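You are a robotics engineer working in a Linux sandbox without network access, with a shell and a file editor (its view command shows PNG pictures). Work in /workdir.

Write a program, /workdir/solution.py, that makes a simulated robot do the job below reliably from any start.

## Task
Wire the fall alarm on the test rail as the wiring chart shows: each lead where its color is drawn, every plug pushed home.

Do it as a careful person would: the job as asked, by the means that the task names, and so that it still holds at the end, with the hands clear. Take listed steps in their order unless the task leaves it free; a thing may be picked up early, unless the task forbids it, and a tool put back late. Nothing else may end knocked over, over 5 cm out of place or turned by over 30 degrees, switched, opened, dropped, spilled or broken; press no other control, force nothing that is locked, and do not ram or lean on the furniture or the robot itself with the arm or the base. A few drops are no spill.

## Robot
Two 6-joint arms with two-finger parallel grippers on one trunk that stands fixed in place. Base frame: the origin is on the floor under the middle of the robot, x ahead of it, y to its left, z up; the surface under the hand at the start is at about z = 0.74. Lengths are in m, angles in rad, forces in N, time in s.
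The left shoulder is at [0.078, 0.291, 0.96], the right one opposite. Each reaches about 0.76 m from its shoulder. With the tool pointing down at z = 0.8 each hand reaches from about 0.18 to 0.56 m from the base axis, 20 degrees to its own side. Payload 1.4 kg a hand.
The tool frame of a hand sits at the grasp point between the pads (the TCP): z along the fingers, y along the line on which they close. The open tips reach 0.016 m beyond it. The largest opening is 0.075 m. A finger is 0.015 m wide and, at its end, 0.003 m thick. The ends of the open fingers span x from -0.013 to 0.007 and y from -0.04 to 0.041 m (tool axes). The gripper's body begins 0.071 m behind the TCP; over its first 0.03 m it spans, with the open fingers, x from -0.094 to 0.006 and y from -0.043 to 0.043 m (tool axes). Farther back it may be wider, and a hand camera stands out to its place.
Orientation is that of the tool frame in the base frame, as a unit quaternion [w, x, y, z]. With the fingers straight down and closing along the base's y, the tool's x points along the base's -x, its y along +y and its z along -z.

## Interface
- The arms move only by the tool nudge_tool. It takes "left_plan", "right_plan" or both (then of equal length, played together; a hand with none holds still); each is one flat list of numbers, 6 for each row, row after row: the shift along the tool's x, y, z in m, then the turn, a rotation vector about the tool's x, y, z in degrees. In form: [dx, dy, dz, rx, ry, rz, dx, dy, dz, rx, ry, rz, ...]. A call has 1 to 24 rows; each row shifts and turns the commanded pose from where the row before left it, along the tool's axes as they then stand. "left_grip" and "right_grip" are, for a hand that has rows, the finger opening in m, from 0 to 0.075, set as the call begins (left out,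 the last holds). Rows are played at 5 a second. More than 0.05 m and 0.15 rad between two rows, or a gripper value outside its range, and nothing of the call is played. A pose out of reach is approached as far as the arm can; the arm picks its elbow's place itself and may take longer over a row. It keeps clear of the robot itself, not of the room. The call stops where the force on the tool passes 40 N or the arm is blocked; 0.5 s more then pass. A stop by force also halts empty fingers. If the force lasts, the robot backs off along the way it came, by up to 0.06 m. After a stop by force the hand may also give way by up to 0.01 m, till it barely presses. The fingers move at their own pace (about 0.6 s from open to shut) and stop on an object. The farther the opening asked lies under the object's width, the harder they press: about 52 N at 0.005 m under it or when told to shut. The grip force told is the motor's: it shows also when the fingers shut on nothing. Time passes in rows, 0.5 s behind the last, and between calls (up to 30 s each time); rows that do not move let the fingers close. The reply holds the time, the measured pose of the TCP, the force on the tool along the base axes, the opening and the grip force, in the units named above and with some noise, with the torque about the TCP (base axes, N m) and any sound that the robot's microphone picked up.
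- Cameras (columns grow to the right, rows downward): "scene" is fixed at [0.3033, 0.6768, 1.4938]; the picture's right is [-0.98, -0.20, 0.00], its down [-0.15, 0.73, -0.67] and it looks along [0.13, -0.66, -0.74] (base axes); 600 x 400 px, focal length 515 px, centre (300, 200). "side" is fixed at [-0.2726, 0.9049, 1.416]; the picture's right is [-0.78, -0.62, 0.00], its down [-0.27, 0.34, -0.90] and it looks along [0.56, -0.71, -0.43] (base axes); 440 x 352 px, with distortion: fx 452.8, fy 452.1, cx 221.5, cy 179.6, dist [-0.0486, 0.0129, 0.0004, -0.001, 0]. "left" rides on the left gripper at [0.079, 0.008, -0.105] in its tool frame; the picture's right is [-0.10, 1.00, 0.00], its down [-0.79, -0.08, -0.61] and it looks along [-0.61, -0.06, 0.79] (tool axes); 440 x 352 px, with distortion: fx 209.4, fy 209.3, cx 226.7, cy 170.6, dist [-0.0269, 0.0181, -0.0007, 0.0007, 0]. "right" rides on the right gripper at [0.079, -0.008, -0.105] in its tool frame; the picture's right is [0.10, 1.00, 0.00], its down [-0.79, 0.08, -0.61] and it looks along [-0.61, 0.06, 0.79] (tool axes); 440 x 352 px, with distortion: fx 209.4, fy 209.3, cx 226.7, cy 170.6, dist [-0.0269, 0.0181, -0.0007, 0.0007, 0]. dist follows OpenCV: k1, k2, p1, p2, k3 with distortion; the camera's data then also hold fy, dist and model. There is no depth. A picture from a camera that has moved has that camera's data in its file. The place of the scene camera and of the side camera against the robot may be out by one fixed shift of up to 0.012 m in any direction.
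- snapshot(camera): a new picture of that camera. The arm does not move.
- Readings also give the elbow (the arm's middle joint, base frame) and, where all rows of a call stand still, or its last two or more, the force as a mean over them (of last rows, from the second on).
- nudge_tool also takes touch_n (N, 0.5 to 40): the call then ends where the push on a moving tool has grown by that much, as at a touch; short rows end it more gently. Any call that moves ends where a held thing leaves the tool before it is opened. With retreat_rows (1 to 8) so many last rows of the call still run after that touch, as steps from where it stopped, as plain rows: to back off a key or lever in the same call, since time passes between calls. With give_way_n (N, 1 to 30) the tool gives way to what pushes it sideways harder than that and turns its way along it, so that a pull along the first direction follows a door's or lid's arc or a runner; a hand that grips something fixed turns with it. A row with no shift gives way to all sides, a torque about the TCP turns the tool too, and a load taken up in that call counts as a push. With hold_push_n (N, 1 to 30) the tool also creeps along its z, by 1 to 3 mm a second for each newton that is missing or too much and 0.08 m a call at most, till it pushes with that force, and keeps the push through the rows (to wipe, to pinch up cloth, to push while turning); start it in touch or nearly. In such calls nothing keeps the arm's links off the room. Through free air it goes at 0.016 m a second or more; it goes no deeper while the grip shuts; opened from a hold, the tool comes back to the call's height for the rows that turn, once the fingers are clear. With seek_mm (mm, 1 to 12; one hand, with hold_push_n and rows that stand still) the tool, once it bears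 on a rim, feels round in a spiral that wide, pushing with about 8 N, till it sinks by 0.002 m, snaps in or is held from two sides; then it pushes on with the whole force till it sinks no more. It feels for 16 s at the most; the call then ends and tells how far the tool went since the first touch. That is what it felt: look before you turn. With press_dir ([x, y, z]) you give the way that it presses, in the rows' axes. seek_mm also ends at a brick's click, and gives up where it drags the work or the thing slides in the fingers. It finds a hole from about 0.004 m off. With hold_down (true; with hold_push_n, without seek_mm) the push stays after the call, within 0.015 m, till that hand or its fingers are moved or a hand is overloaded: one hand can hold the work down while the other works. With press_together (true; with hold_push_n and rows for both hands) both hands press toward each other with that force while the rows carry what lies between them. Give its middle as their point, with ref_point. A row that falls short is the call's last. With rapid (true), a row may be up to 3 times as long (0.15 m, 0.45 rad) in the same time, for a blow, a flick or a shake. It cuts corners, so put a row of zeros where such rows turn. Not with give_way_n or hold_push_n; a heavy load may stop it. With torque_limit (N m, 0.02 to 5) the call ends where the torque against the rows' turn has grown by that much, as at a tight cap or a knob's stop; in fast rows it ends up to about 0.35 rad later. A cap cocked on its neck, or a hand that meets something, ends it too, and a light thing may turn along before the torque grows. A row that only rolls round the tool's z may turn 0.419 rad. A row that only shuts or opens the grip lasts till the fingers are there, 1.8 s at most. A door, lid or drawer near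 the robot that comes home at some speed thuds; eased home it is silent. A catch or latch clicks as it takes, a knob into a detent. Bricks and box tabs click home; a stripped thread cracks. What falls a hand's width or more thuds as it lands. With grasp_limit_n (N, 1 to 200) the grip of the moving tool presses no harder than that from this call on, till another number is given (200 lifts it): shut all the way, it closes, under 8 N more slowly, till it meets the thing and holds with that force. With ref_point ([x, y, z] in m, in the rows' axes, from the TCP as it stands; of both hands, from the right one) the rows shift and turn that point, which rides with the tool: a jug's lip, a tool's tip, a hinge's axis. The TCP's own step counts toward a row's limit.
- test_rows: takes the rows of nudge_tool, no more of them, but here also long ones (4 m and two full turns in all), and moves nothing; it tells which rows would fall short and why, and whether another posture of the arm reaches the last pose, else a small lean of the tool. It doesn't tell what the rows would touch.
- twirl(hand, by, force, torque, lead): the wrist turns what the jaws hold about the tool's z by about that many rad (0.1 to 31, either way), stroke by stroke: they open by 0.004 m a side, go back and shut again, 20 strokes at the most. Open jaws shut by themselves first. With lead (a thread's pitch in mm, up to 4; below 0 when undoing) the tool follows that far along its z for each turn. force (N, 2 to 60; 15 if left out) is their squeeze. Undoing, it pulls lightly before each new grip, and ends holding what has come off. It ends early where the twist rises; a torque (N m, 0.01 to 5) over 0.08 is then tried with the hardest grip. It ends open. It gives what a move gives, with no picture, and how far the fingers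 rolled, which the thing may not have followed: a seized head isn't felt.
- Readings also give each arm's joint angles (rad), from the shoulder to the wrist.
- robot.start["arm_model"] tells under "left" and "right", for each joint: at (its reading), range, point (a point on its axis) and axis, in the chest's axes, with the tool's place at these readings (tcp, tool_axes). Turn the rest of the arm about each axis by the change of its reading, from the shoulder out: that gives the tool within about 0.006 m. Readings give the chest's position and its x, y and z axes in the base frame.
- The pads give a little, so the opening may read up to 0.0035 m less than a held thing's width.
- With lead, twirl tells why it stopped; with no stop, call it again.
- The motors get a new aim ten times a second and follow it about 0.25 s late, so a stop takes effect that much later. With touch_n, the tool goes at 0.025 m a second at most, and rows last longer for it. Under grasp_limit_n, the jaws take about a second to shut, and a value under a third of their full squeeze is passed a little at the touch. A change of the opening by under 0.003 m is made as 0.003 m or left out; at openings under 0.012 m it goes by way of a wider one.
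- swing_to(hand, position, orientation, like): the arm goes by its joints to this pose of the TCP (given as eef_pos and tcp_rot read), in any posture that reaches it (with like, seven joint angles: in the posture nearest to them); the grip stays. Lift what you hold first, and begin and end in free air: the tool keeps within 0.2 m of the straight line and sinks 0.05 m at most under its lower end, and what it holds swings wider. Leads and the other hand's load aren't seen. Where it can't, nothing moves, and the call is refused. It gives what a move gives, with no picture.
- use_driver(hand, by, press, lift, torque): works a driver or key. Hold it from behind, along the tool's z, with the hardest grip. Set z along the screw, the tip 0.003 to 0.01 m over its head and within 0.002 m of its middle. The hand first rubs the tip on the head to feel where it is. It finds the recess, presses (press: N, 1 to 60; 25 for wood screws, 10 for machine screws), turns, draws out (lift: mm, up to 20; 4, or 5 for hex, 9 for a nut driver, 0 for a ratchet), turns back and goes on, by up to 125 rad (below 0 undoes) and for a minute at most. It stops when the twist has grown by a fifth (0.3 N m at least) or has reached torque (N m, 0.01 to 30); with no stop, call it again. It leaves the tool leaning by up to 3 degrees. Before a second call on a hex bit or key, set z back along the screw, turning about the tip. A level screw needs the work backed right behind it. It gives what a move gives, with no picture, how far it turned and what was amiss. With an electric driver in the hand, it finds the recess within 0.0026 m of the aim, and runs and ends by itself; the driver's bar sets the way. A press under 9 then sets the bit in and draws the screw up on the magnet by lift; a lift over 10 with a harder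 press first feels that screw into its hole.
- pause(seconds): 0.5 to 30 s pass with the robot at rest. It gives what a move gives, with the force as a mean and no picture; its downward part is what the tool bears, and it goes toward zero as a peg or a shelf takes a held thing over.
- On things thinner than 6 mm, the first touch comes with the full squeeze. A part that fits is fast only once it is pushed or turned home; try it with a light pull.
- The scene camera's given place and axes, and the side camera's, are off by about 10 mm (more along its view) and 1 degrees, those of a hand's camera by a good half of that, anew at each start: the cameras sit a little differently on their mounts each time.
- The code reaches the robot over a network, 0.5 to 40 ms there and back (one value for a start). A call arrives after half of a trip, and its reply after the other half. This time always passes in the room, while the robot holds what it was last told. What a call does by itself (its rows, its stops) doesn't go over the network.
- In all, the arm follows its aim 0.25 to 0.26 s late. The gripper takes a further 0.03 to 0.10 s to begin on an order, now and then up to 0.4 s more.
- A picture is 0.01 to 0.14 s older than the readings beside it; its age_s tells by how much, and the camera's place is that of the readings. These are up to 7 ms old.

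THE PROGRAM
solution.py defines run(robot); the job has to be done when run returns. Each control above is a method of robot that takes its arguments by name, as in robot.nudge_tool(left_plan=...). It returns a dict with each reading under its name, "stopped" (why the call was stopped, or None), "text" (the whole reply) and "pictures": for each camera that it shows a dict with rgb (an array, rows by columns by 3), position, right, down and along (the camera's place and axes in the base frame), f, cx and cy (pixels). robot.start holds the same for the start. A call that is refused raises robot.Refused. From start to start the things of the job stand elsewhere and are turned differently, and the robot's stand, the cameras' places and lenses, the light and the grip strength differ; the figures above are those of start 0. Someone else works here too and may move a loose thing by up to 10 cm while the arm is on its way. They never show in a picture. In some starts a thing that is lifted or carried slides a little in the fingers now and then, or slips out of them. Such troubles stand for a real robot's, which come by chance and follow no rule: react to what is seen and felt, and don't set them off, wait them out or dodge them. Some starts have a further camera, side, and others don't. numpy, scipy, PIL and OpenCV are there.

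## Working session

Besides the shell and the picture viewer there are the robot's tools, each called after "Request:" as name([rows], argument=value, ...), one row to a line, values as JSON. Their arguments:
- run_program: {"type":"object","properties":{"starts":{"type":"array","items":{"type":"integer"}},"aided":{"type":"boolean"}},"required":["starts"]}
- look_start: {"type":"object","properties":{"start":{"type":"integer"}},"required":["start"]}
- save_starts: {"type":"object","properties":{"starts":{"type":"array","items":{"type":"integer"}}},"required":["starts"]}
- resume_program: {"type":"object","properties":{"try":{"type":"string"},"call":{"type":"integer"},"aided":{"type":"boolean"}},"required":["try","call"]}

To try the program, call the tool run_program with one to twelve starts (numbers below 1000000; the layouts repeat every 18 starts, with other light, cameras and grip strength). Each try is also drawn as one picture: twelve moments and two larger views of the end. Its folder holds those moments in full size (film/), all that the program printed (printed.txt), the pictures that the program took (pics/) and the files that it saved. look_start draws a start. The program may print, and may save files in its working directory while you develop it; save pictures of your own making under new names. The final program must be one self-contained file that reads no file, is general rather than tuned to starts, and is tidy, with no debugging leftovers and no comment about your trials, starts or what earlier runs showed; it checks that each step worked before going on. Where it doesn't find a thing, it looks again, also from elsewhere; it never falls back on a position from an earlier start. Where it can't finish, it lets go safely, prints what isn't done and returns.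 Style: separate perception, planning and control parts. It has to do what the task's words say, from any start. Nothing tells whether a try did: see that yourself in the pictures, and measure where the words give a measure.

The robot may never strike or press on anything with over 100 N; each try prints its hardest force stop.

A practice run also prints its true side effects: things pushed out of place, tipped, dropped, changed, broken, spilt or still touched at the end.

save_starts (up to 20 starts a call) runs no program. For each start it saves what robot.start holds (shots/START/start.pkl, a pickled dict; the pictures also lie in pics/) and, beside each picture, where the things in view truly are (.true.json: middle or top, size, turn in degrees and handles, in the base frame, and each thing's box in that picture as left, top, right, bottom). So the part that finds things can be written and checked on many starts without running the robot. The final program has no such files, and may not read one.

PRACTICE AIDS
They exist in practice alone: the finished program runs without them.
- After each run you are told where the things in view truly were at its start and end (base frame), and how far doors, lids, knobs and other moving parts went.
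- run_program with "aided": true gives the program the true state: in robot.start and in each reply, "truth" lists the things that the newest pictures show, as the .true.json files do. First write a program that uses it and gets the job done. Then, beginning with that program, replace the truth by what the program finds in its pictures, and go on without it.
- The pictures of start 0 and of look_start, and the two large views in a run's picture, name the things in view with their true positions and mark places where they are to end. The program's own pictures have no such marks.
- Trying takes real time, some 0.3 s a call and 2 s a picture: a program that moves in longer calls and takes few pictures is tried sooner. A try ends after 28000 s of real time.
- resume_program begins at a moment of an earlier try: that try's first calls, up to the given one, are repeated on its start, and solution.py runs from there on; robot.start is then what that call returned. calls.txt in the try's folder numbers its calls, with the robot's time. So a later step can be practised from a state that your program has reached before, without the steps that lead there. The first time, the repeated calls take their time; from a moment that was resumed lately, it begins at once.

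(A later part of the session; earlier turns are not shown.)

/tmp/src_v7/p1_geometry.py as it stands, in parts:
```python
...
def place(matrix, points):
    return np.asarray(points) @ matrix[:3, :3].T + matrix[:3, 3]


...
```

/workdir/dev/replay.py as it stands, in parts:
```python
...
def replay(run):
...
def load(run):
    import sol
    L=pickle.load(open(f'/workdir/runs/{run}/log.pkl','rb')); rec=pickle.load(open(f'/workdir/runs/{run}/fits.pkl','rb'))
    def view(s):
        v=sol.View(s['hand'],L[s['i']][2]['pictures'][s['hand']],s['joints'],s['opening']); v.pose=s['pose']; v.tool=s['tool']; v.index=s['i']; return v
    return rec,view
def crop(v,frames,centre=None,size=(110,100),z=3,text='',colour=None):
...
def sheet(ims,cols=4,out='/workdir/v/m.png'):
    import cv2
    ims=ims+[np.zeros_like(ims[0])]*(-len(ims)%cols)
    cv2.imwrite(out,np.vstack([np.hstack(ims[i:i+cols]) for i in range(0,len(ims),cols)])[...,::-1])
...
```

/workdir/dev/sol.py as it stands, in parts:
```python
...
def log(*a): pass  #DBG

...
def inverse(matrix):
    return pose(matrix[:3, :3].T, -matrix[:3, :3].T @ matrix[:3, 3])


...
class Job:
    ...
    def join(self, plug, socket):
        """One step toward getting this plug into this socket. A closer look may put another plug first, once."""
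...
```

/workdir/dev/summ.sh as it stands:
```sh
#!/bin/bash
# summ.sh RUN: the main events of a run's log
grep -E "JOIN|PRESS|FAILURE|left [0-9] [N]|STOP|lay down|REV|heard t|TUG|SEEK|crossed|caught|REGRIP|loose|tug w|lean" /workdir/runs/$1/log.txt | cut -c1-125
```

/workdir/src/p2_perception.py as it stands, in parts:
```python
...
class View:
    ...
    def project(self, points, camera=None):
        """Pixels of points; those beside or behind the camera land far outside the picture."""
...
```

View /workdir/v/m.png

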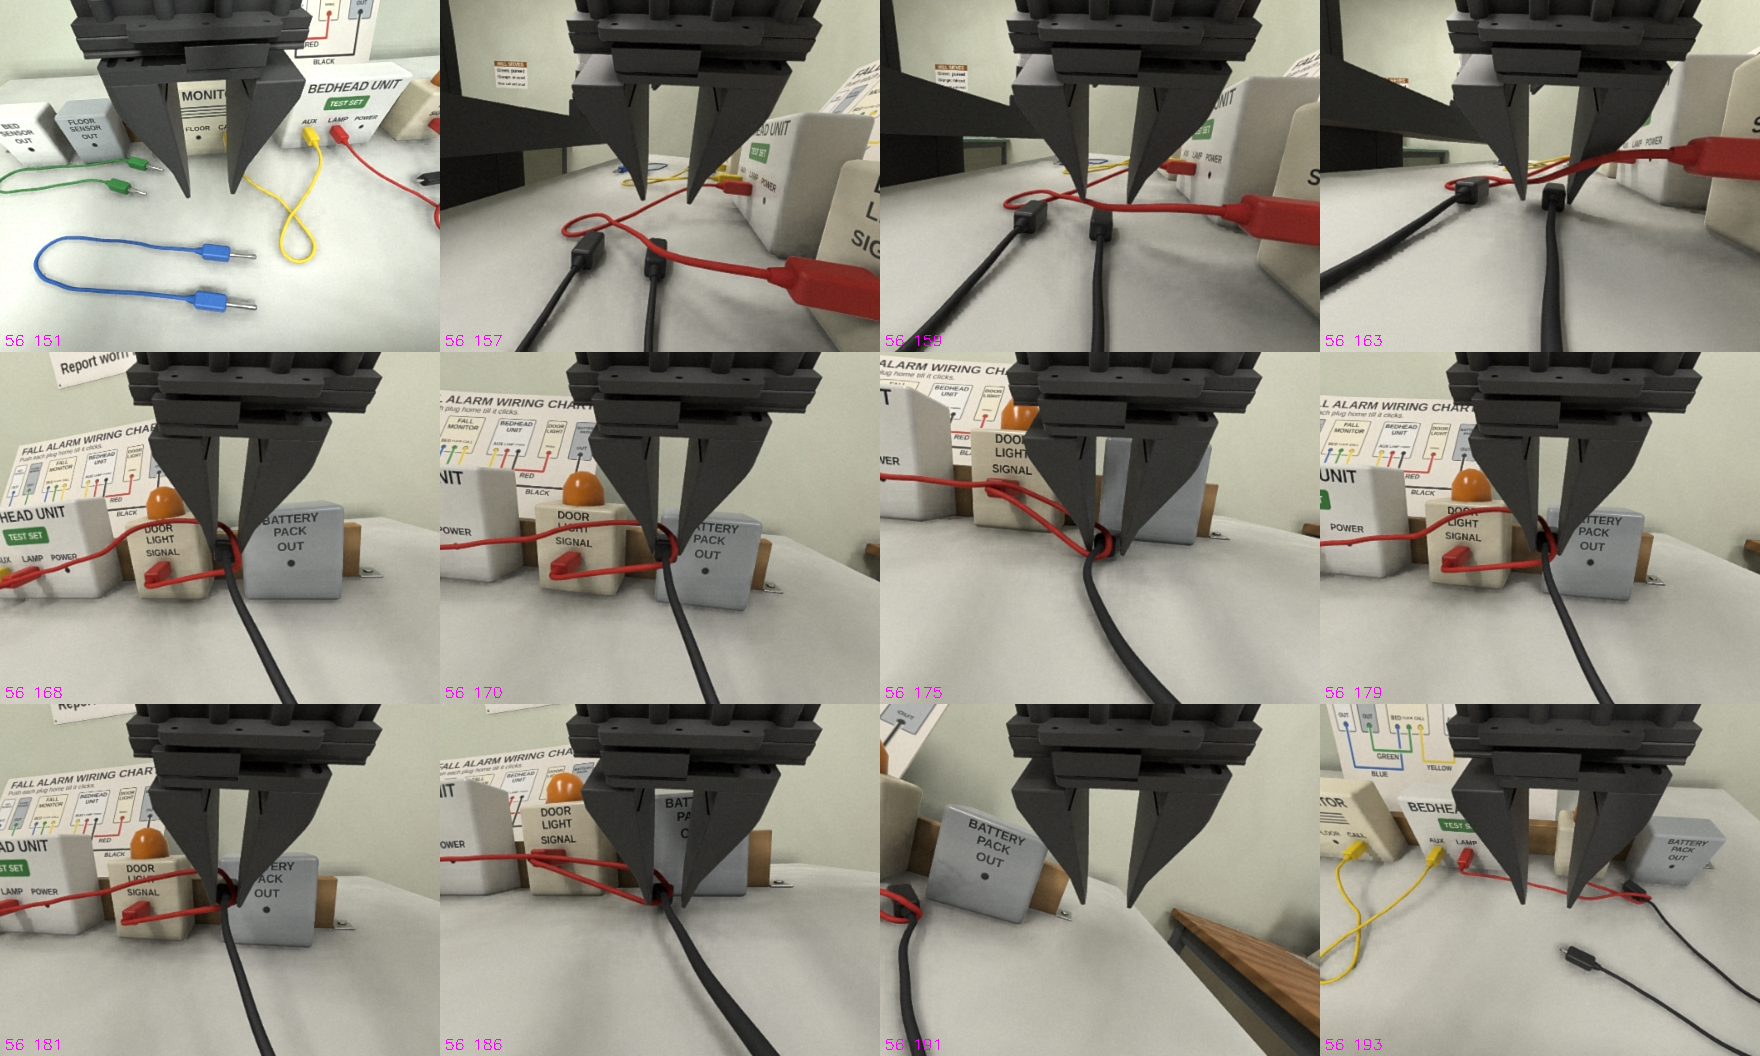

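```bash
cd /workdir && cat > /tmp/order.py <<'E'
import re,glob,os,sys
for d in sorted(sum((glob.glob(f'/workdir/runs/{p}_start*') for p in sys.argv[1:]),[]),key=lambda d:int(d.split('start')[1])%18):
    if not os.path.exists(d+'/log.txt'): continue
    out=[]; cur=None; bad=''
    for l in open(d+'/log.txt'):
        m=re.search(r'JOIN (\w+) (\d) \[\s*(\S+)\s+(\S+)',l)
        if m: col={'blue':'B','green':'G','yellow':'Y','red':'R','black':'K'}[m[1]]; pos=(round(float(m[3])),round(float(m[4])))
        if 'FAILURE' in l and 'no longer' not in l: out.append('x'+col.lower()+('h' if 'other hand' in l else 'u' if 'held up' in l else 'm' if 'missed the plug' in l else 't' if 'lead' in l else 'o'))
        if 'REGRIP' in l: out.append('r'+col.lower())
        m=re.search(r'left (\d) (snapped|NOT)',l)
        if m: out.append(col+m[1]+('!' if m[2]=='NOT' else ''))
    s=int(d.split('start')[1]); print('L%-2d'%(s%18),os.path.basename(d)[:3],s,' '.join(out))
E
python3 /tmp/order.py 019 022 023 024; cat /tmp/first.py
```

```text
L2  024 56 R6 R8 Y5 Y4 rk rk xkm K9 rk xkm rk xkm rg rg rg xgo G1 G3 B2 B0 rk xkm xkt xkt xko xkt rk rk rk xko rk xkm K7
L3  024 57 G1 G3 K9 K7 xrh R6 R8 Y5 Y4 B2 B0
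L4  024 58 G1 G3 K9 K7 xrh rr rr R6 B2 xbu xbt xbo rb B0 Y5 Y4 xru xrt xru xrt xru xrt R8
L7  024 61 G1 G3 R6 xro R8 B2 B0 rk xko rk xko rk K9 K7 ry Y5 Y4
L9  023 63 G1 K7 xku xkt xru G3 R8 xrt R6 xko xko xkt xko rk rk rk xko rk K9 Y5 Y4 B2 B0 K7
L10 019 28 G1 G3 xro K7 xku xku xru B2 xku B0 R8 Y4 R6 xko xku xko xko xkm K9
L10 024 64 G1 G3 K9 rk K7 xro xro B2 B0 Y5 Y4 rr xrm rr R6 xrh R8 R7
L11 019 29 xgo G1 xbo B2 Y5 G3 R6 K7 B0 Y4 K9 xru R8! R8
L11 024 65 G1 rg G3 B2 B0 xrh xru xrh R6 rr rr R8 K9 K7 Y5 Y4
L12 019 30 R6 R8 G1 xko Y5 G3 Y4 B2 B0 xko xko xko xko xko xko xko xko xko xko xko xko xko xko xko xko xko xko xko xko xko xko xko xko xko xko xko xko xko xko xko xko K9 K7
L12 024 66 rk K9 R6 xrh R8 K7 Y5 Y4 rg G1 G3 B2 B0
L13 019 31 G1 R6 K7 R8 xko xbu xko xko G3 B2 Y5 xko xko B0 B0! B0! B0! xko xko xko xko xko xko xko xko xko xko K9 K9! K9! K9! Y4
L13 024 67 R6 K9 K7 R8 rg G1 G3 xyo xbu xyu rb rb xbm rb B2 B0 xyt Y5 Y4
L14 019 32 xgu K9 G3 R8 R6 K7 xgo G1 Y5 xyu B2 xyo Y4 B0
L14 024 68 G1 K9 K7 R6 G3 R8 B2 B0 xyu Y5 xyt ry Y4! Y4
L15 019 33 G1 xgu R6 K7
L15 022 51 rr rr xrm K7 K9 Y4 Y5 rr xro R6 G3 G1 rb B2! B2! B0 rr R8! R8! R8! R2! R1! R2! R8!
L15 023 69 Y4 xym rr rr rr R6 xro rr rr xrm xro rr xro ry ry ry xyo Y5 K9 K7 rr xrm xrt rb B0 G3 G1 rb B2 xrt xro xrt xrh xro xro xrt xro xro xrt xrm rr xrm xro rr xrm R8 R7
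L15 024 87 
L16 019 34 G1 xru G3 xko xko R6 xro xru K7 B2 Y5 R8! R8 K9 xyo B0 xyo Y4! Y4! Y4! Y4!
L16 022 52 rg G1 xrh rr R6 R8 G3 K9 K7 Y5 xyo xyt rb B2 B0 xyt ry xyo xyu xyt xyo xyt xyu xyt xyo xyt Y4 Y7! Y7!
L16 023 70 xrh rg G1 G3 R6 xru xrt R8 xko Y4 xym Y5 B2 B0 xku xkt K7 K9
L16 024 88 rg xgo Y4 ry xym K9 K7 ry Y5 G1 G3 B0 B2 xrh xrh rr R6 rr R8
L17 019 35 R6 R8 G3 K7 K9 B2 Y5 Y4 B0 xgo G1
L17 024 71 K9 G3 xbu G1 xrh K7 R8 R6 Y5 Y4 B2 xbt B0
import sys,pickle,time,numpy as np
sys.path.insert(0,'/workdir/dev')
import sol; from sol import *
for run_ in sys.argv[1:]:
    L=pickle.load(open(f'runs/{run_}/log.pkl','rb'))
    class R:
        start=L[0][2]; Refused=RuntimeError; i=0
        def __getattr__(s,name):
            def f(**kw):
                R.i+=1; assert L[R.i][0]==name,(R.i,name); return L[R.i][2]
            return f
    job=Job(R()); job.survey(); B=job.bench; out=[]
    under=[c for c in PIN_LENGTH if B.lies_under(c)]
    while B.lying and len(B.seated)<10:
        p,s=job.planner.next_job(job.wiring,job.setbacks); q=place(inverse(job.calibration.rail()),p.pose[:3,3])*1e3
        out.append('%s%d(%.0f,%.0f)%s'%(p.colour,s,q[0],heading(p.pose),'' if job.planner.direct_grip(p.pose,job.planner.plugging_hands(s)) else '*'))
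        B.lying=[o for o in B.lying if o.colour!=p.colour]; B.leads[p.colour]*=0
        for k in range(10):
            if job.wiring[k]==p.colour: B.seated[k]=p.colour
    print(int(run_[-2:])%18,under,' '.join(out),flush=True); del L
```

```bash
cd /workdir && dev/summ.sh 024_start61 | sed -n 8,60p | cut -c1-110; awk '$1>=250 && $1<=330' runs/024_start61/log.txt | grep -v "under" | cut -c1-120 | head -120
```

```text
169 JOIN blue 2 [-150.2  144.   -32. ] -68 t=322
201 JOIN blue 0 [-197.3  125.   -31.9] -68 t=383
230 JOIN black 9 [ -37.9 -235.7  -31.9] 103 t=441
243   REGRIP
243   lay down at [-140.  -109.3  -31.9] 105
250    loose [4.  1.  0.5] 21
339    STOP right stopped in row 4 (right hand): the force on the tool passed its limit  [ 0.2 -0.1  0.7]
362   lay down at [ -70.  -401.4  -31.9] 0
369 FAILURE the plug does not find its socket
369 JOIN yellow 5 [-198.6  -92.5  -31.9] 85 t=721
371 JOIN black 9 [ -82.4 -383.3  -31.9] -156 t=725
431   REGRIP
431   lay down at [ -50.  -401.2  -31.9] 0
438    loose [4.  2.  0.5] 23
531   lay down at [ -70.  -402.5  -31.9] 0
538 FAILURE the plug does not find its socket
538 JOIN black 9 [ -65.5 -382.8  -31.9] 1 t=1030
540 JOIN black 9 [ -97.5 -234.9  -31.9] 99 t=1034
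553   REGRIP
553   lay down at [-140.  -334.8  -31.9] 60
560    loose [-2.  -2.   0.5] -27
583 JOIN black 7 [ -52.9 -433.4  -31.9] 50 t=1109
615 JOIN yellow 5 [-156.8 -184.8  -31.9] 115 t=1166
617 FAILURE the plug is no longer where it was
617 JOIN yellow 5 [-204.9 -125.6  -31.9] 56 t=1170
619 JOIN yellow 5 [-155.6 -273.5  -31.9] 17 t=1173
632   REGRIP
632   lay down at [ -90.  -273.3  -31.9] 15
639    loose [3.  2.  0.5] 41
663 JOIN yellow 4 [-204.6 -125.4  -31.9] 56 t=1252
665 FAILURE the plug is no longer where it was
665 JOIN yellow 4 [-235.5  -42.2  -31.9] 102 t=1256
690    caught
250    look right 0 [-0.  0.  0.  0. -0. -0.]
250    loose [4.  1.  0.5] 21
252    closed 0.0143 [-3.6 -0.  15.4]
254    look right 0 [-0.  0.  0.  0. -0. -0.]
254    held [ 2.7  0.2  2.2 -0.1  1.6  0.1] misfit 0.31 width 0.0143
254    tail cover 1.00 of 88
256    look right 0 [-0.  0.  0.  0. -0. -0.]
256    held [ 1.  -0.2  2.6  0.2 -2.7 -0.2] misfit 0.23 width 0.0140
257    at -18 [-19.4  -2.7   1.   -0.   -0.1  -0.6] [-1.8  0.8  0.8]
258    look right 0 [-0.  0.  0.  0. -0. -0.]
258    held [-0.5  0.2 -0.1 -0.1 -0.1  0. ] misfit 0.47 width 0.0140
259    at -0.014 [-14.9  -0.8   0.5  -2.4   0.2  -0.5] [-1.8  0.5  1. ]
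260    at -0.011 [-13.9  -0.4   1.2  -2.5   0.1  -0.4] [-2.1  0.9  0.6]
261    look right 0 [-0.  0.  0.  0. -0. -0.]
261    held [ 0.4  0.  -0.4 -0.2  0.4  0. ] misfit 0.49 width 0.0140
262    at -0.008 [-8.6 -0.1  0.1 -3.3 -0.2 -0.1] [-1.4  0.3  1.1]
263    at 0.0033333333333333335 [ 2.1 -1.8 -0.7 -3.3 -0.6 -0.3] [-2.   0.2  0.9]
264    push 8 3 [18.8 -1.3  9.2 -0.4 -2.7  1. ] room 8.3
265    push 4 0 [ 3.6  2.8 -1.2  0.5  1.   0.3] room 20.2
266    push 12 0 [-8.5  3.6 -1.5 -0.3  1.   0.2] room 32.2
268    way out 0.07 40
271    look right 0 [-0.  0.  0.  0. -0. -0.]
271    held [-0.3  0.   0.7  0.2 -0.1  0.1] misfit 0.34 width 0.0140
272    at -18 [-18.3  -2.3   1.2  -0.3  -0.5  -0.5] [-0.6 -0.3  1.1]
273    look right 0 [-0.  0.  0.  0. -0. -0.]
273    held [ 0.1 -0.  -0.2 -0.4  0.2 -0. ] misfit 0.51 width 0.0140
274    at -0.014 [-17.2  -0.2  -0.2  -1.3   0.2  -0.6] [-0.1 -0.6  0.9]
275    at -0.011 [-13.8   0.9  -0.9  -1.7  -0.2  -0.4] [-0.8 -0.1  1.2]
276    look right 0 [-0.  0.  0.  0. -0. -0.]
276    held [-0.4 -0.1  0.4  0.1 -0.3  0. ] misfit 0.53 width 0.0140
277    at -0.008 [-12.   -0.2  -1.   -3.3  -0.2  -0.6] [-1.3 -0.   0.6]
278    at -0.006 [-9.   0.7  0.5 -3.7 -0.7 -0.4] [-0.8 -0.1  0.9]
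279    at -0.005 [-8.6  0.3  0.6 -4.2 -0.8  0.1] [-0.5 -0.3  1. ]
280    at 0.0033333333333333335 [ 8.7 -3.3  4.5 -4.5 -2.1 -0.1] [-2.5  1.1  1.3]
281    push 8 3 [14.6 -4.2  1.8 -0.4 -0.1  0.2] room 10.0
282    push 20 6 [17.8 -4.7  0.6 -0.   0.1  0.1] room 6.7
283    push 20 10 [18.1 -4.4 -5.7 -0.1  1.  -0.1] room 4.4
284    push 20 15 [17.9 -4.4 -6.9 -0.3  1.   0.1] room 4.6
285    push 4 0 [ 5.7 -2.5 -6.1  0.4  1.  -0.1] room 16.8
286    push 12 0 [-4.4 -2.6  0.1 -0.2  0.8 -0.1] room 27.7
288    way out 0.07 40
291    look right 0 [-0.  0.  0.  0. -0. -0.]
291    held [-0.9 -0.   0.7  0.2 -1.5 -0. ] misfit 0.31 width 0.0140
292    at -18 [-19.5  -2.9   4.2  -0.4  -0.3  -0.8] [-1.9  0.7  0.8]
293    look right 0 [-0.  0.  0.  0. -0. -0.]
293    held [-0.2  0.1 -0.1 -0.1  0.   0. ] misfit 0.71 width 0.0140
294    at -0.014 [-13.8  -2.7   1.3  -0.7  -0.5  -0.4] [-2.   0.9  0.7]
295    at -0.011 [-11.7   1.3   0.4  -1.6   0.    0. ] [-1.5  0.5  0.7]
296    look right 0 [-0.  0.  0.  0. -0. -0.]
296    held [-0.1 -0.   0.1 -0.   0.   0. ] misfit 0.71 width 0.0140
297    at -0.008 [-7.3 -0.9  2.6 -2.3 -0.8  0. ] [-1.6  0.6  1. ]
298    at -0.006 [-8.1 -0.2 -1.2 -1.9 -0.4 -0.2] [-1.5  0.5  0.5]
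299    at -0.005 [-7.9 -0.2 -1.5 -1.9 -0.4 -0.1] [-1.7  0.7  0.5]
300    at -0.004 [-5.6  0.8 -0.5 -2.1 -0.8  0. ] [-2.   0.8  0.8]
301    at 0.0033333333333333335 [ 2.5  0.   1.  -2.1 -1.3 -0.2] [-2.3  0.8  0.1]
302    push 8 3 [17.7 -0.3 10.2 -0.2 -2.3  0.6] room 7.1
303    push 4 0 [ 6.5 -0.7  1.   0.1  0.2  0.1] room 15.3
304    push 12 0 [ 0.5 -3.8  4.4 -0.5  0.3  0.2] room 21.3
306    way out 0.07 40
309    look right 0 [-0.  0.  0.  0. -0. -0.]
309    held [-0.7  0.2  0.6  0.2 -1.2 -0. ] misfit 0.35 width 0.0140
310    at -18 [-18.9  -3.4   1.3  -0.3  -0.6  -0.5] [-1.7  0.6  0.7]
311    look right 0 [-0.  0.  0.  0. -0. -0.]
311    held [-0.4 -0.2  0.2 -0.1 -0.2 -0.1] misfit 0.49 width 0.0140
312    at -0.014 [-13.4  -0.4   0.2  -0.5  -0.7   0.2] [-2.2  0.5  0.2]
313    at -0.011 [-13.1  -0.3  -0.1  -0.5  -0.6   0.2] [-1.9  0.7  1. ]
314    look right 0 [-0.  0.  0.  0. -0. -0.]
314    held [-0.5  0.3 -2.1  0.2 11.2  0.2] misfit 0.21 width 0.0140
315    at -0.008 [-8.8  3.3  0.6  3.7  0.6  0.9] [0.3 0.1 1.2]
316    at -0.006 [-7.2  1.9 -1.1  3.8  0.   0.7] [-0.   0.5  1.4]
317    at -0.005 [-7.2  0.9 -0.6  4.  -0.2  0.5] [-0.2  0.4  1.1]
318    at -0.004 [-4.6 -0.7  1.6  3.6 -0.8  0.5] [0.1 0.1 0.4]
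319    at 0.0033333333333333335 [-1.5 -0.9 -2.2  0.4  0.8 -0.8] [-0.2 -0.2  0.3]
320    push 8 3 [ 6.1 -3.1  0.4  0.1 -0.1 -0.4] room 17.6
321    push 20 6 [12.1 -5.4  5.2 -0.4 -1.  -0.1] room 11.5
322    push 20 10 [13.3 -7.2 -4.8  0.1  0.5 -0.3] room 10.3
323    push 4 0 [  0.3 -10.2  -6.1   0.2   1.5  -1.1] room 23.3
325    way out 0.07 40
328    look right 0 [-0.  0.  0.  0. -0. -0.]
328    held [-0.   0.1 -0.   0.1  0.2 -0.1] misfit 0.23 width 0.0140
329    at -18 [-18.7  -1.7   1.9  -0.5  -0.2  -0.2] [ 0.  -0.6  1. ]
330    look right 0 [-0.  0.  0.  0. -0. -0.]
330    held [-0.1  0.   0.   0.1  0.1 -0. ] misfit 0.23 width 0.0140
```

```bash
cd /workdir && grep -n "look right" runs/024_start61/log.txt | awk '{printf "%s:%s ", $1, $4}' | sed 's/[0-9]*:\([0-9]*\):/\1=/g'; echo; sed -n 15,47p src/p1_geometry.py; python3 dev/replay.py 024_start61 >/dev/null; cat > /tmp/mk.py <<'E'
import sys; sys.path.insert(0,'/workdir/dev')
import replay,sol,cv2,numpy as np
rec,view=replay.load(sys.argv[1]); ims=[]
for r in rec:
    if r['view']['i'] in map(int,sys.argv[2].split(',')):
        v=view(r['view']); z=2
        im=cv2.resize(np.clip(v.rgb,0,255).astype(np.uint8),None,fx=z,fy=z,interpolation=cv2.INTER_CUBIC)
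        for y,zz,hw,hh in sol.MARKS:
            px=(v.project(sol.place(r['rail'],[[0,y-hw,zz-hh],[0,y+hw,zz-hh],[0,y+hw,zz+hh],[0,y-hw,zz+hh]]))+.5)*z-.5
            cv2.polylines(im,[np.round(px*8).astype(np.int32)],True,(255,0,255),1,cv2.LINE_AA,3)
        im=np.ascontiguousarray(im[::-1,::-1][120:560,140:740]); cv2.putText(im,'%d %d'%(v.index,r['view']['marks']),(2,14),0,.5,(255,255,0),1); ims.append(im)
replay.sheet(ims,3)
E
python3 /tmp/mk.py 024_start61 254,256,258,271,273,328
```

```text
90=10 92=6 94=4 98=0 102=0 104=11 106=7 109=7 120=9 122=10 124=0 126=0 128=0 132=0 134=0 139=0 141=12 143=0 145=0 149=0 152=6 154=10 156=7 159=7 169=8 233=11 236=0 238=0 240=0 243=0 245=0 250=0 254=0 256=0 258=0 261=0 271=0 273=0 276=0 291=0 293=0 296=0 309=0 311=0 314=0 328=0 330=0 333=0 345=0 347=0 350=0 364=3 369=3 371=6 373=4 375=6 377=3 380=4 383=11 385=3 387=0 390=0 401=0 403=0 406=0 416=0 418=0 421=0 431=0 433=0 438=0 442=0 444=0 446=0 449=0 461=0 463=0 466=0 477=0 479=0 482=0 493=0 495=0 498=0 506=0 508=0 511=0 520=0 522=0 525=0 533=3 538=4 540=4 542=7 545=0 547=0 550=0 553=0 555=3 560=0 564=4 566=0 568=0 571=0 583=0 585=0 587=0 589=0 591=0 596=0 598=5 600=4 603=4 615=5 617=6 619=5 621=3 623=6 625=0 628=3 632=0 634=6 639=3 643=9 645=6 647=0 650=3 663=3 665=4 667=5 670=0 672=0 674=0 678=3 681=6 683=5 686=4 697=4 699=7 701=5 
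import numpy as np
S = np.r_[[1e3] * 3, [57.3] * 3]  #DBG
def log(*a): pass  #DBG

# ======================================================================================
# Known shapes (m)
# ======================================================================================

HANDS = ("left", "right")
TABLE_Z = 0.74

# Rail frame: origin in the middle of the row of sockets, x into the units, y to the left, z up.
SOCKET_HEIGHT = 0.0395
SOCKET_Y = np.array([365, 270, 156, 110, 64, -64, -110, -156, -280, -405]) / 1000
# Units: middle y, width, top.
UNITS = np.array([[365, 70, 52], [270, 70, 52], [110, 156, 82], [-110, 156, 82],
                  [-280, 80, 52], [-405, 90, 52]]) / 1000
# Dark marks on the units' fronts: y, z, half width, half height. The sockets come first.
MARKS = np.vstack([
    [[y, 0, 0.0035, 0.0035] for y in SOCKET_Y],
    np.array([
        [366.0, 41.3, 10.2, 3.8], [365.1, 30.1, 20.7, 3.8], [365.8, 16.3, 11.2, 4.1],
        [269.3, 41.3, 17.6, 3.8], [270.3, 30.0, 20.7, 3.8], [270.8, 16.3, 11.2, 4.1],
        [156.5, 67.6, 21.0, 6.6], [86.3, 68.2, 41.1, 6.6], [109.6, 43.6, 48.0, 9.2],
        [157.1, 16.1, 11.2, 4.1], [108.8, 16.2, 18.4, 4.1], [65.4, 15.5, 14.8, 4.1],
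        [-85.8, 68.1, 44.2, 6.9], [-154.8, 68.4, 20.7, 6.9], [-110.7, 44.0, 33.5, 10.0],
        [-63.6, 15.9, 12.0, 4.1], [-111.2, 16.1, 16.6, 4.1], [-156.7, 16.3, 19.2, 4.1],
        [-279.9, 41.3, 17.1, 4.1], [-279.7, 30.0, 17.1, 4.1], [-278.4, 15.9, 19.7, 4.1],
        [-404.2, 41.4, 26.1, 4.1], [-404.2, 30.1, 16.1, 4.1], [-404.3, 16.2, 13.0, 4.1],
    ]) / 1000])
PRINT_DEPTH = 0.0005            # the print lies this far behind the sockets' mouths
# Where the chart draws the sockets, as shares of the way from the first to the last.
CHART_SPACING = np.array([0, 0.128, 0.277, 0.337, 0.398, 0.560, 0.620, 0.680, 0.842, 1])
```

View /workdir/v/m.png

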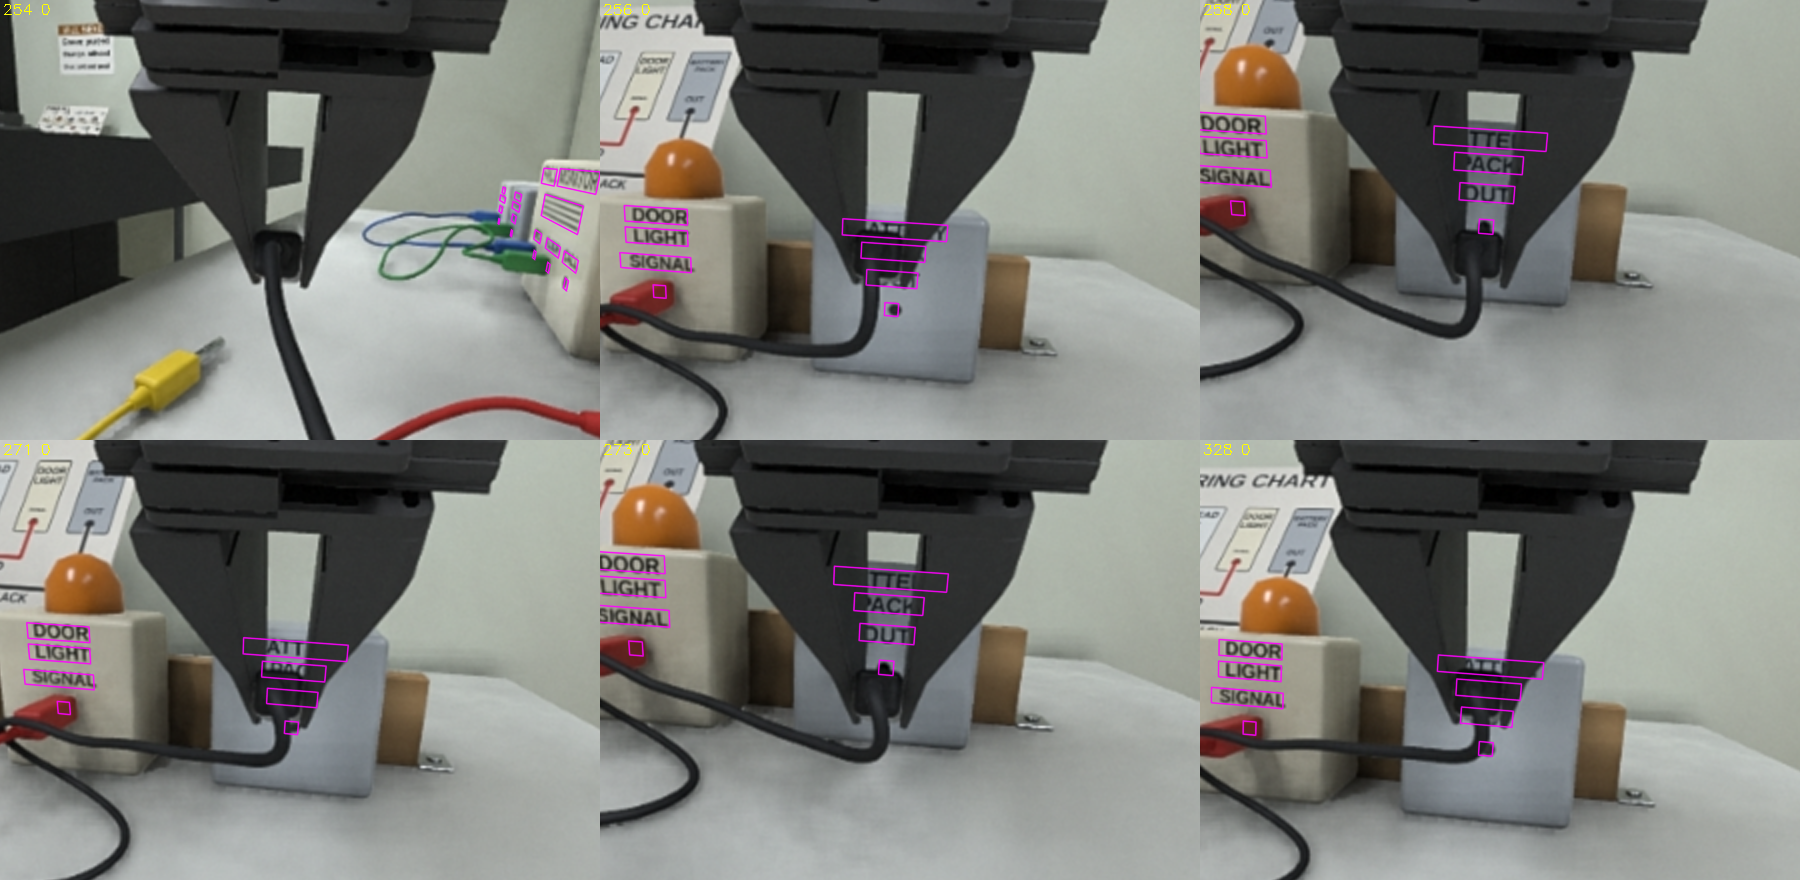

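```bash
cd /workdir && awk '$1>=330 && $1<=362 || $1>=431 && $1<=480 || $1>=553 && $1<=583' runs/024_start61/log.txt | grep -v "under\|look" | grep -v "at -0.0[01]" | cut -c1-100; cat > /tmp/hv.py <<'E'
import sys; sys.path.insert(0,'/workdir/dev')
import replay,sol,cv2,numpy as np
ims=[]
for spec in sys.argv[1:]:
    run,calls=spec.split(':'); rec,view=replay.load(run)
    for r in rec:
        if r['view']['i'] in map(int,calls.split(',')):
            v=view(r['view']); F=r['fits'][-1][1]; v.rgb=255*(v.rgb/255)**0.55
            h=sol.inverse(v.tool)@F
            t='%d tilt%.0f %.0f,%.0f m%.2f'%(v.index,np.degrees(np.arcsin(h[2,0])),h[0,3]*1e3,h[2,3]*1e3,r['fits'][-1][2])
            ims.append(replay.crop(v,[F],size=(56,60),z=5,text=t,colour=r['colour']))
replay.sheet(ims,6)
E
python3 /tmp/hv.py 024_start61:243,254,256,258,261,271,293,311,314,328,330,333,444,446,449,564,566,571
```

```text
330    held [-0.1  0.   0.   0.1  0.1 -0. ] misfit 0.23 width 0.0140
333    held [-0.2 -0.   0.  -0.2  0.1  0. ] misfit 0.23 width 0.0140
338    at 0.0033333333333333335 [-1.7  1.6  0.2 -5.6 -1.  -0.4] [-0.9 -0.8  0.4]
339    STOP right stopped in row 4 (right hand): the force on the tool passed its limit  [ 0.2 -0.1 
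339    push 8 3 [12.9  5.8 14.1 -4.4 -4.1  1.8] room 9.8
340    push 4 0 [-2.7  4.3 -8.6  0.2  1.9 -1.1] room 25.9
342    way out 0.07 40
345    held [-0.  -0.2 -0.  -0.2  0.1  0. ] misfit 0.24 width 0.0140
346    at -18 [-17.4  -2.3   1.7   0.2  -0.2  -0. ] [-1.1  0.9  0.9]
347    held [-0.2  0.2  0.   0.1  0.   0. ] misfit 0.20 width 0.0140
350    held [-0.2 -0.   0.   0.1  0.  -0. ] misfit 0.20 width 0.0140
355    at 0.0033333333333333335 [ 2.8 -0.6  0.6 -1.8 -1.2 -0.1] [-1.4  0.7  0.3]
356    push 8 3 [ 8.2 -5.1  0.2 -0.2  0.2  0.1] room 14.6
357    push 20 6 [12.9 -3.9  1.9 -0.1 -0.1  0.3] room 9.9
358    push 20 10 [13.3 -5.  -8.1 -0.1  1.2 -0.1] room 9.6
359    push 4 0 [ -2.3  -3.2 -10.4   0.7   2.5  -0.5] room 25.2
361    way out 0.07 40
362   lay down at [ -70.  -401.4  -31.9] 0
431    held [-0.1  0.  -0.1 -0.1 -0.   0. ] misfit 0.67 width 0.0140
431   REGRIP
431   lay down at [ -50.  -401.2  -31.9] 0
433    held [-0.2 -0.2  0.2  0.1 -0.2 -0. ] misfit 0.34 width 0.0140
438    loose [4.  2.  0.5] 23
440    closed 0.0143 [-6.6 -0.  17.3]
442    held [ 0.1  0.2  0.8  0.1 -0.1  0. ] misfit 0.51 width 0.0143
442    tail cover 0.82 of 92
444    held [ 1.8 -0.4  4.8 -0.4 -0.3 -0.1] misfit 0.17 width 0.0143
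445    at -18 [-17.7  -2.3   2.2  -0.3   0.1   0.3] [-1.6  1.1  0.8]
446    held [ 0.4  0.3 -0.4  0.   0.4  0.1] misfit 0.56 width 0.0143
449    held [ 0.3 -0.  -0.1 -0.   0.3  0. ] misfit 0.59 width 0.0143
453    at 0.0033333333333333335 [ 2.1 -1.7 -0.5 -1.6 -0.5 -0. ] [-3.3  1.8  1.3]
454    push 8 3 [ 2.1 -2.7 -5.2 -0.2  1.3 -0.3] room 23.5
455    push 20 6 [ 2.  -2.4 -5.7 -0.3  0.7 -0.1] room 24.1
456    push 4 0 [-10.3  -2.6  -4.8   0.1   1.1  -0.2] room 35.8
458    way out 0.07 40
461    held [-0.  -0.1  0.1  0.3 -0.  -0. ] misfit 0.29 width 0.0140
462    at -18 [-19.   -2.    2.6  -0.5  -0.5  -0.3] [-0.3 -0.8  1.3]
463    held [-0.   0.   0.  -0.2  0.   0. ] misfit 0.68 width 0.0140
466    held [-0.1 -0.   0.   0.  -0.   0. ] misfit 0.44 width 0.0140
469    at 0.0033333333333333335 [ 1.9 -0.5  0.8 -4.5 -1.1 -0.2] [-2.9  1.4  0.9]
470    push 8 3 [ 2.1  0.2 -3.5 -0.2  1.  -0.1] room 23.7
471    push 20 6 [ 2.1  0.2 -3.7 -0.1  0.7 -0.1] room 24.0
472    push 4 0 [-15.2   3.3  -7.5   0.4   1.4   0.1] room 39.7
474    way out 0.07 40
477    held [-0.5  0.   0.5  0.  -1.2  0. ] misfit 0.23 width 0.0140
478    at -18 [-17.3  -4.5   6.5  -0.5  -0.4  -0.7] [-1.8  0.7  0.5]
479    held [-0.2  0.  -0.1 -0.2 -0.  -0. ] misfit 0.66 width 0.0140
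553    held [ 4.  -0.2  6.7 -0.1 -0.1  0. ] misfit 0.21 width 0.0140
553    tail cover 0.99 of 121
553   REGRIP
553   lay down at [-140.  -334.8  -31.9] 60
555    held [ 0.   0.  -0.1  0.2 -0.1 -0. ] misfit 0.26 width 0.0140
560    loose [-2.  -2.   0.5] -27
562    closed 0.0143 [-2.6  0.  14.8]
564    held [ 1.3  0.   2.5 -0.1 -8.3 -0.2] misfit 0.29 width 0.0143
564    tail cover 0.99 of 102
566    held [ 0.2 -0.  -0.6  0.3  1.1 -0. ] misfit 0.19 width 0.0143
567    at -18 [-17.1  -2.8   1.8  -0.2   0.1  -0.3] [-0.2 -0.7  1.1]
568    held [ 0.4  0.2 -0.6 -0.   1.5  0.2] misfit 0.29 width 0.0143
571    held [ 0.1 -0.  -0.  -0.2  0.3  0. ] misfit 0.34 width 0.0143
576    at 0.0033333333333333335 [-4.1 -0.8 -2.2 -3.3 -0.6 -0.2] [-1.2 -0.1  1.3]
577    push 8 3 [ 7.8 -0.7  0.4 -0.1 -0.9  0.4] room 11.3
578    heard snap
578    push 20 6 [12.9  1.3  0.3  0.4 -0.8  0.2] room 6.1
579    push 17 6 [13.1  1.4  0.   0.2  0.3  0.1] room 5.1
580   left 9 snapped
583    seated? gap -3.0 fill 0.92 range 0.33
583    socket 9 -0.003
583 JOIN black 7 [ -52.9 -433.4  -31.9] 50 t=1109
```

View /workdir/v/m.png

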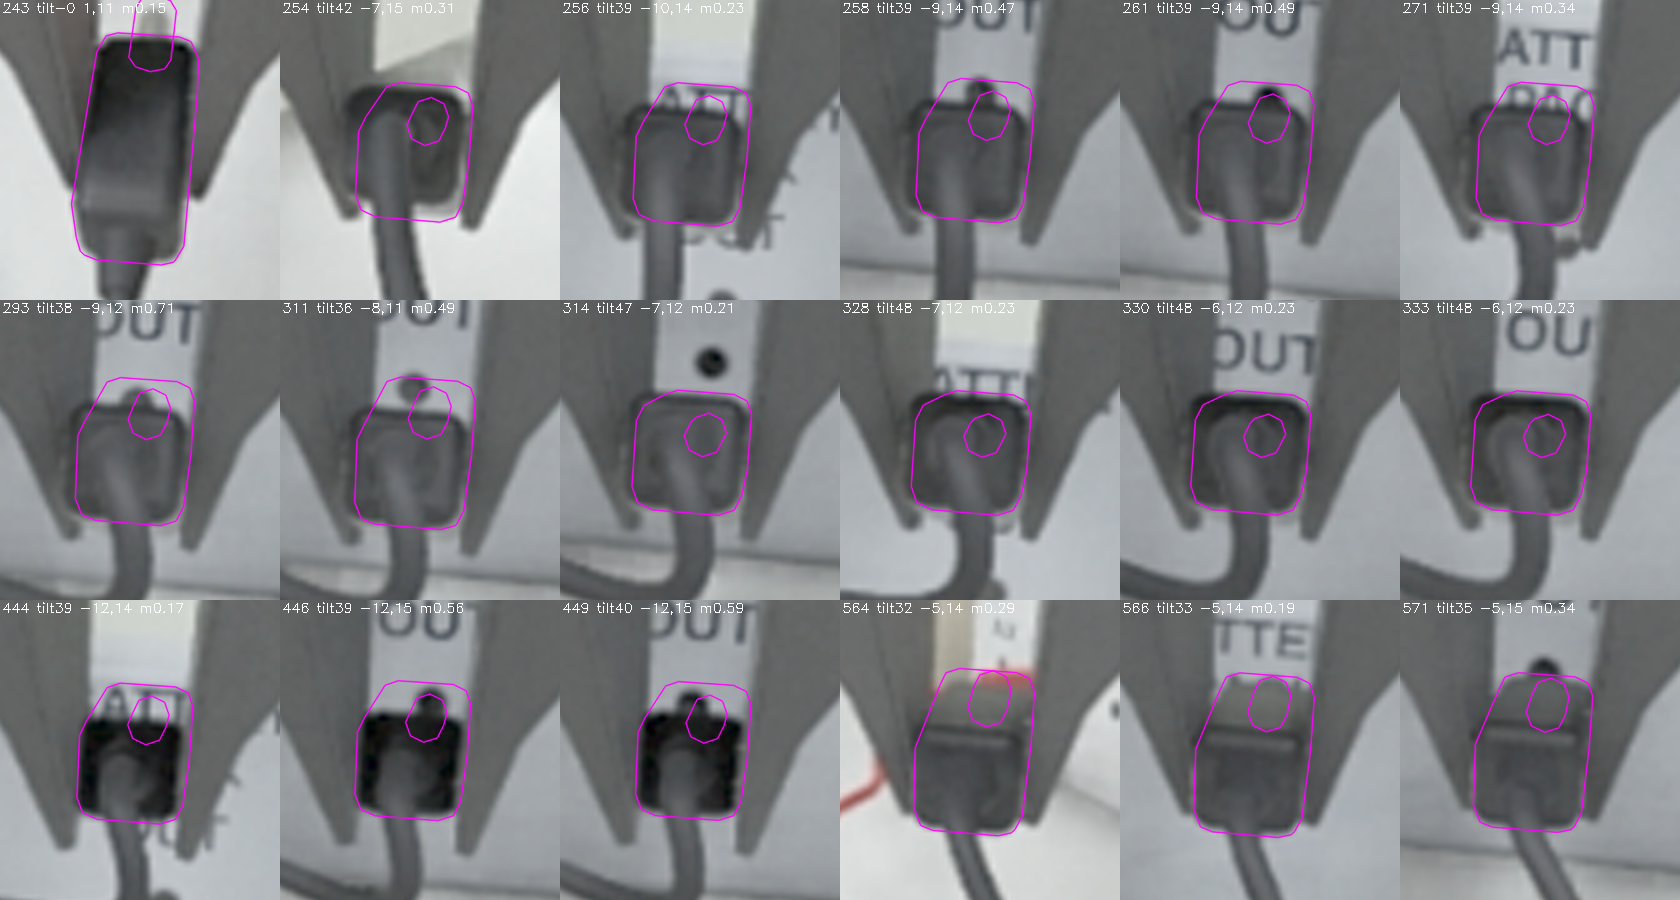

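```bash
cd /workdir && (ls runs | grep -E "^02[34]_" | grep -v "start87\|start61" | xargs -P2 -n1 sh -c 'test -f runs/$0/fits.pkl || python3 dev/replay.py $0 >/dev/null 2>&1'); ls runs/02[234]*/fits.pkl | wc -l
```

```text
16
```

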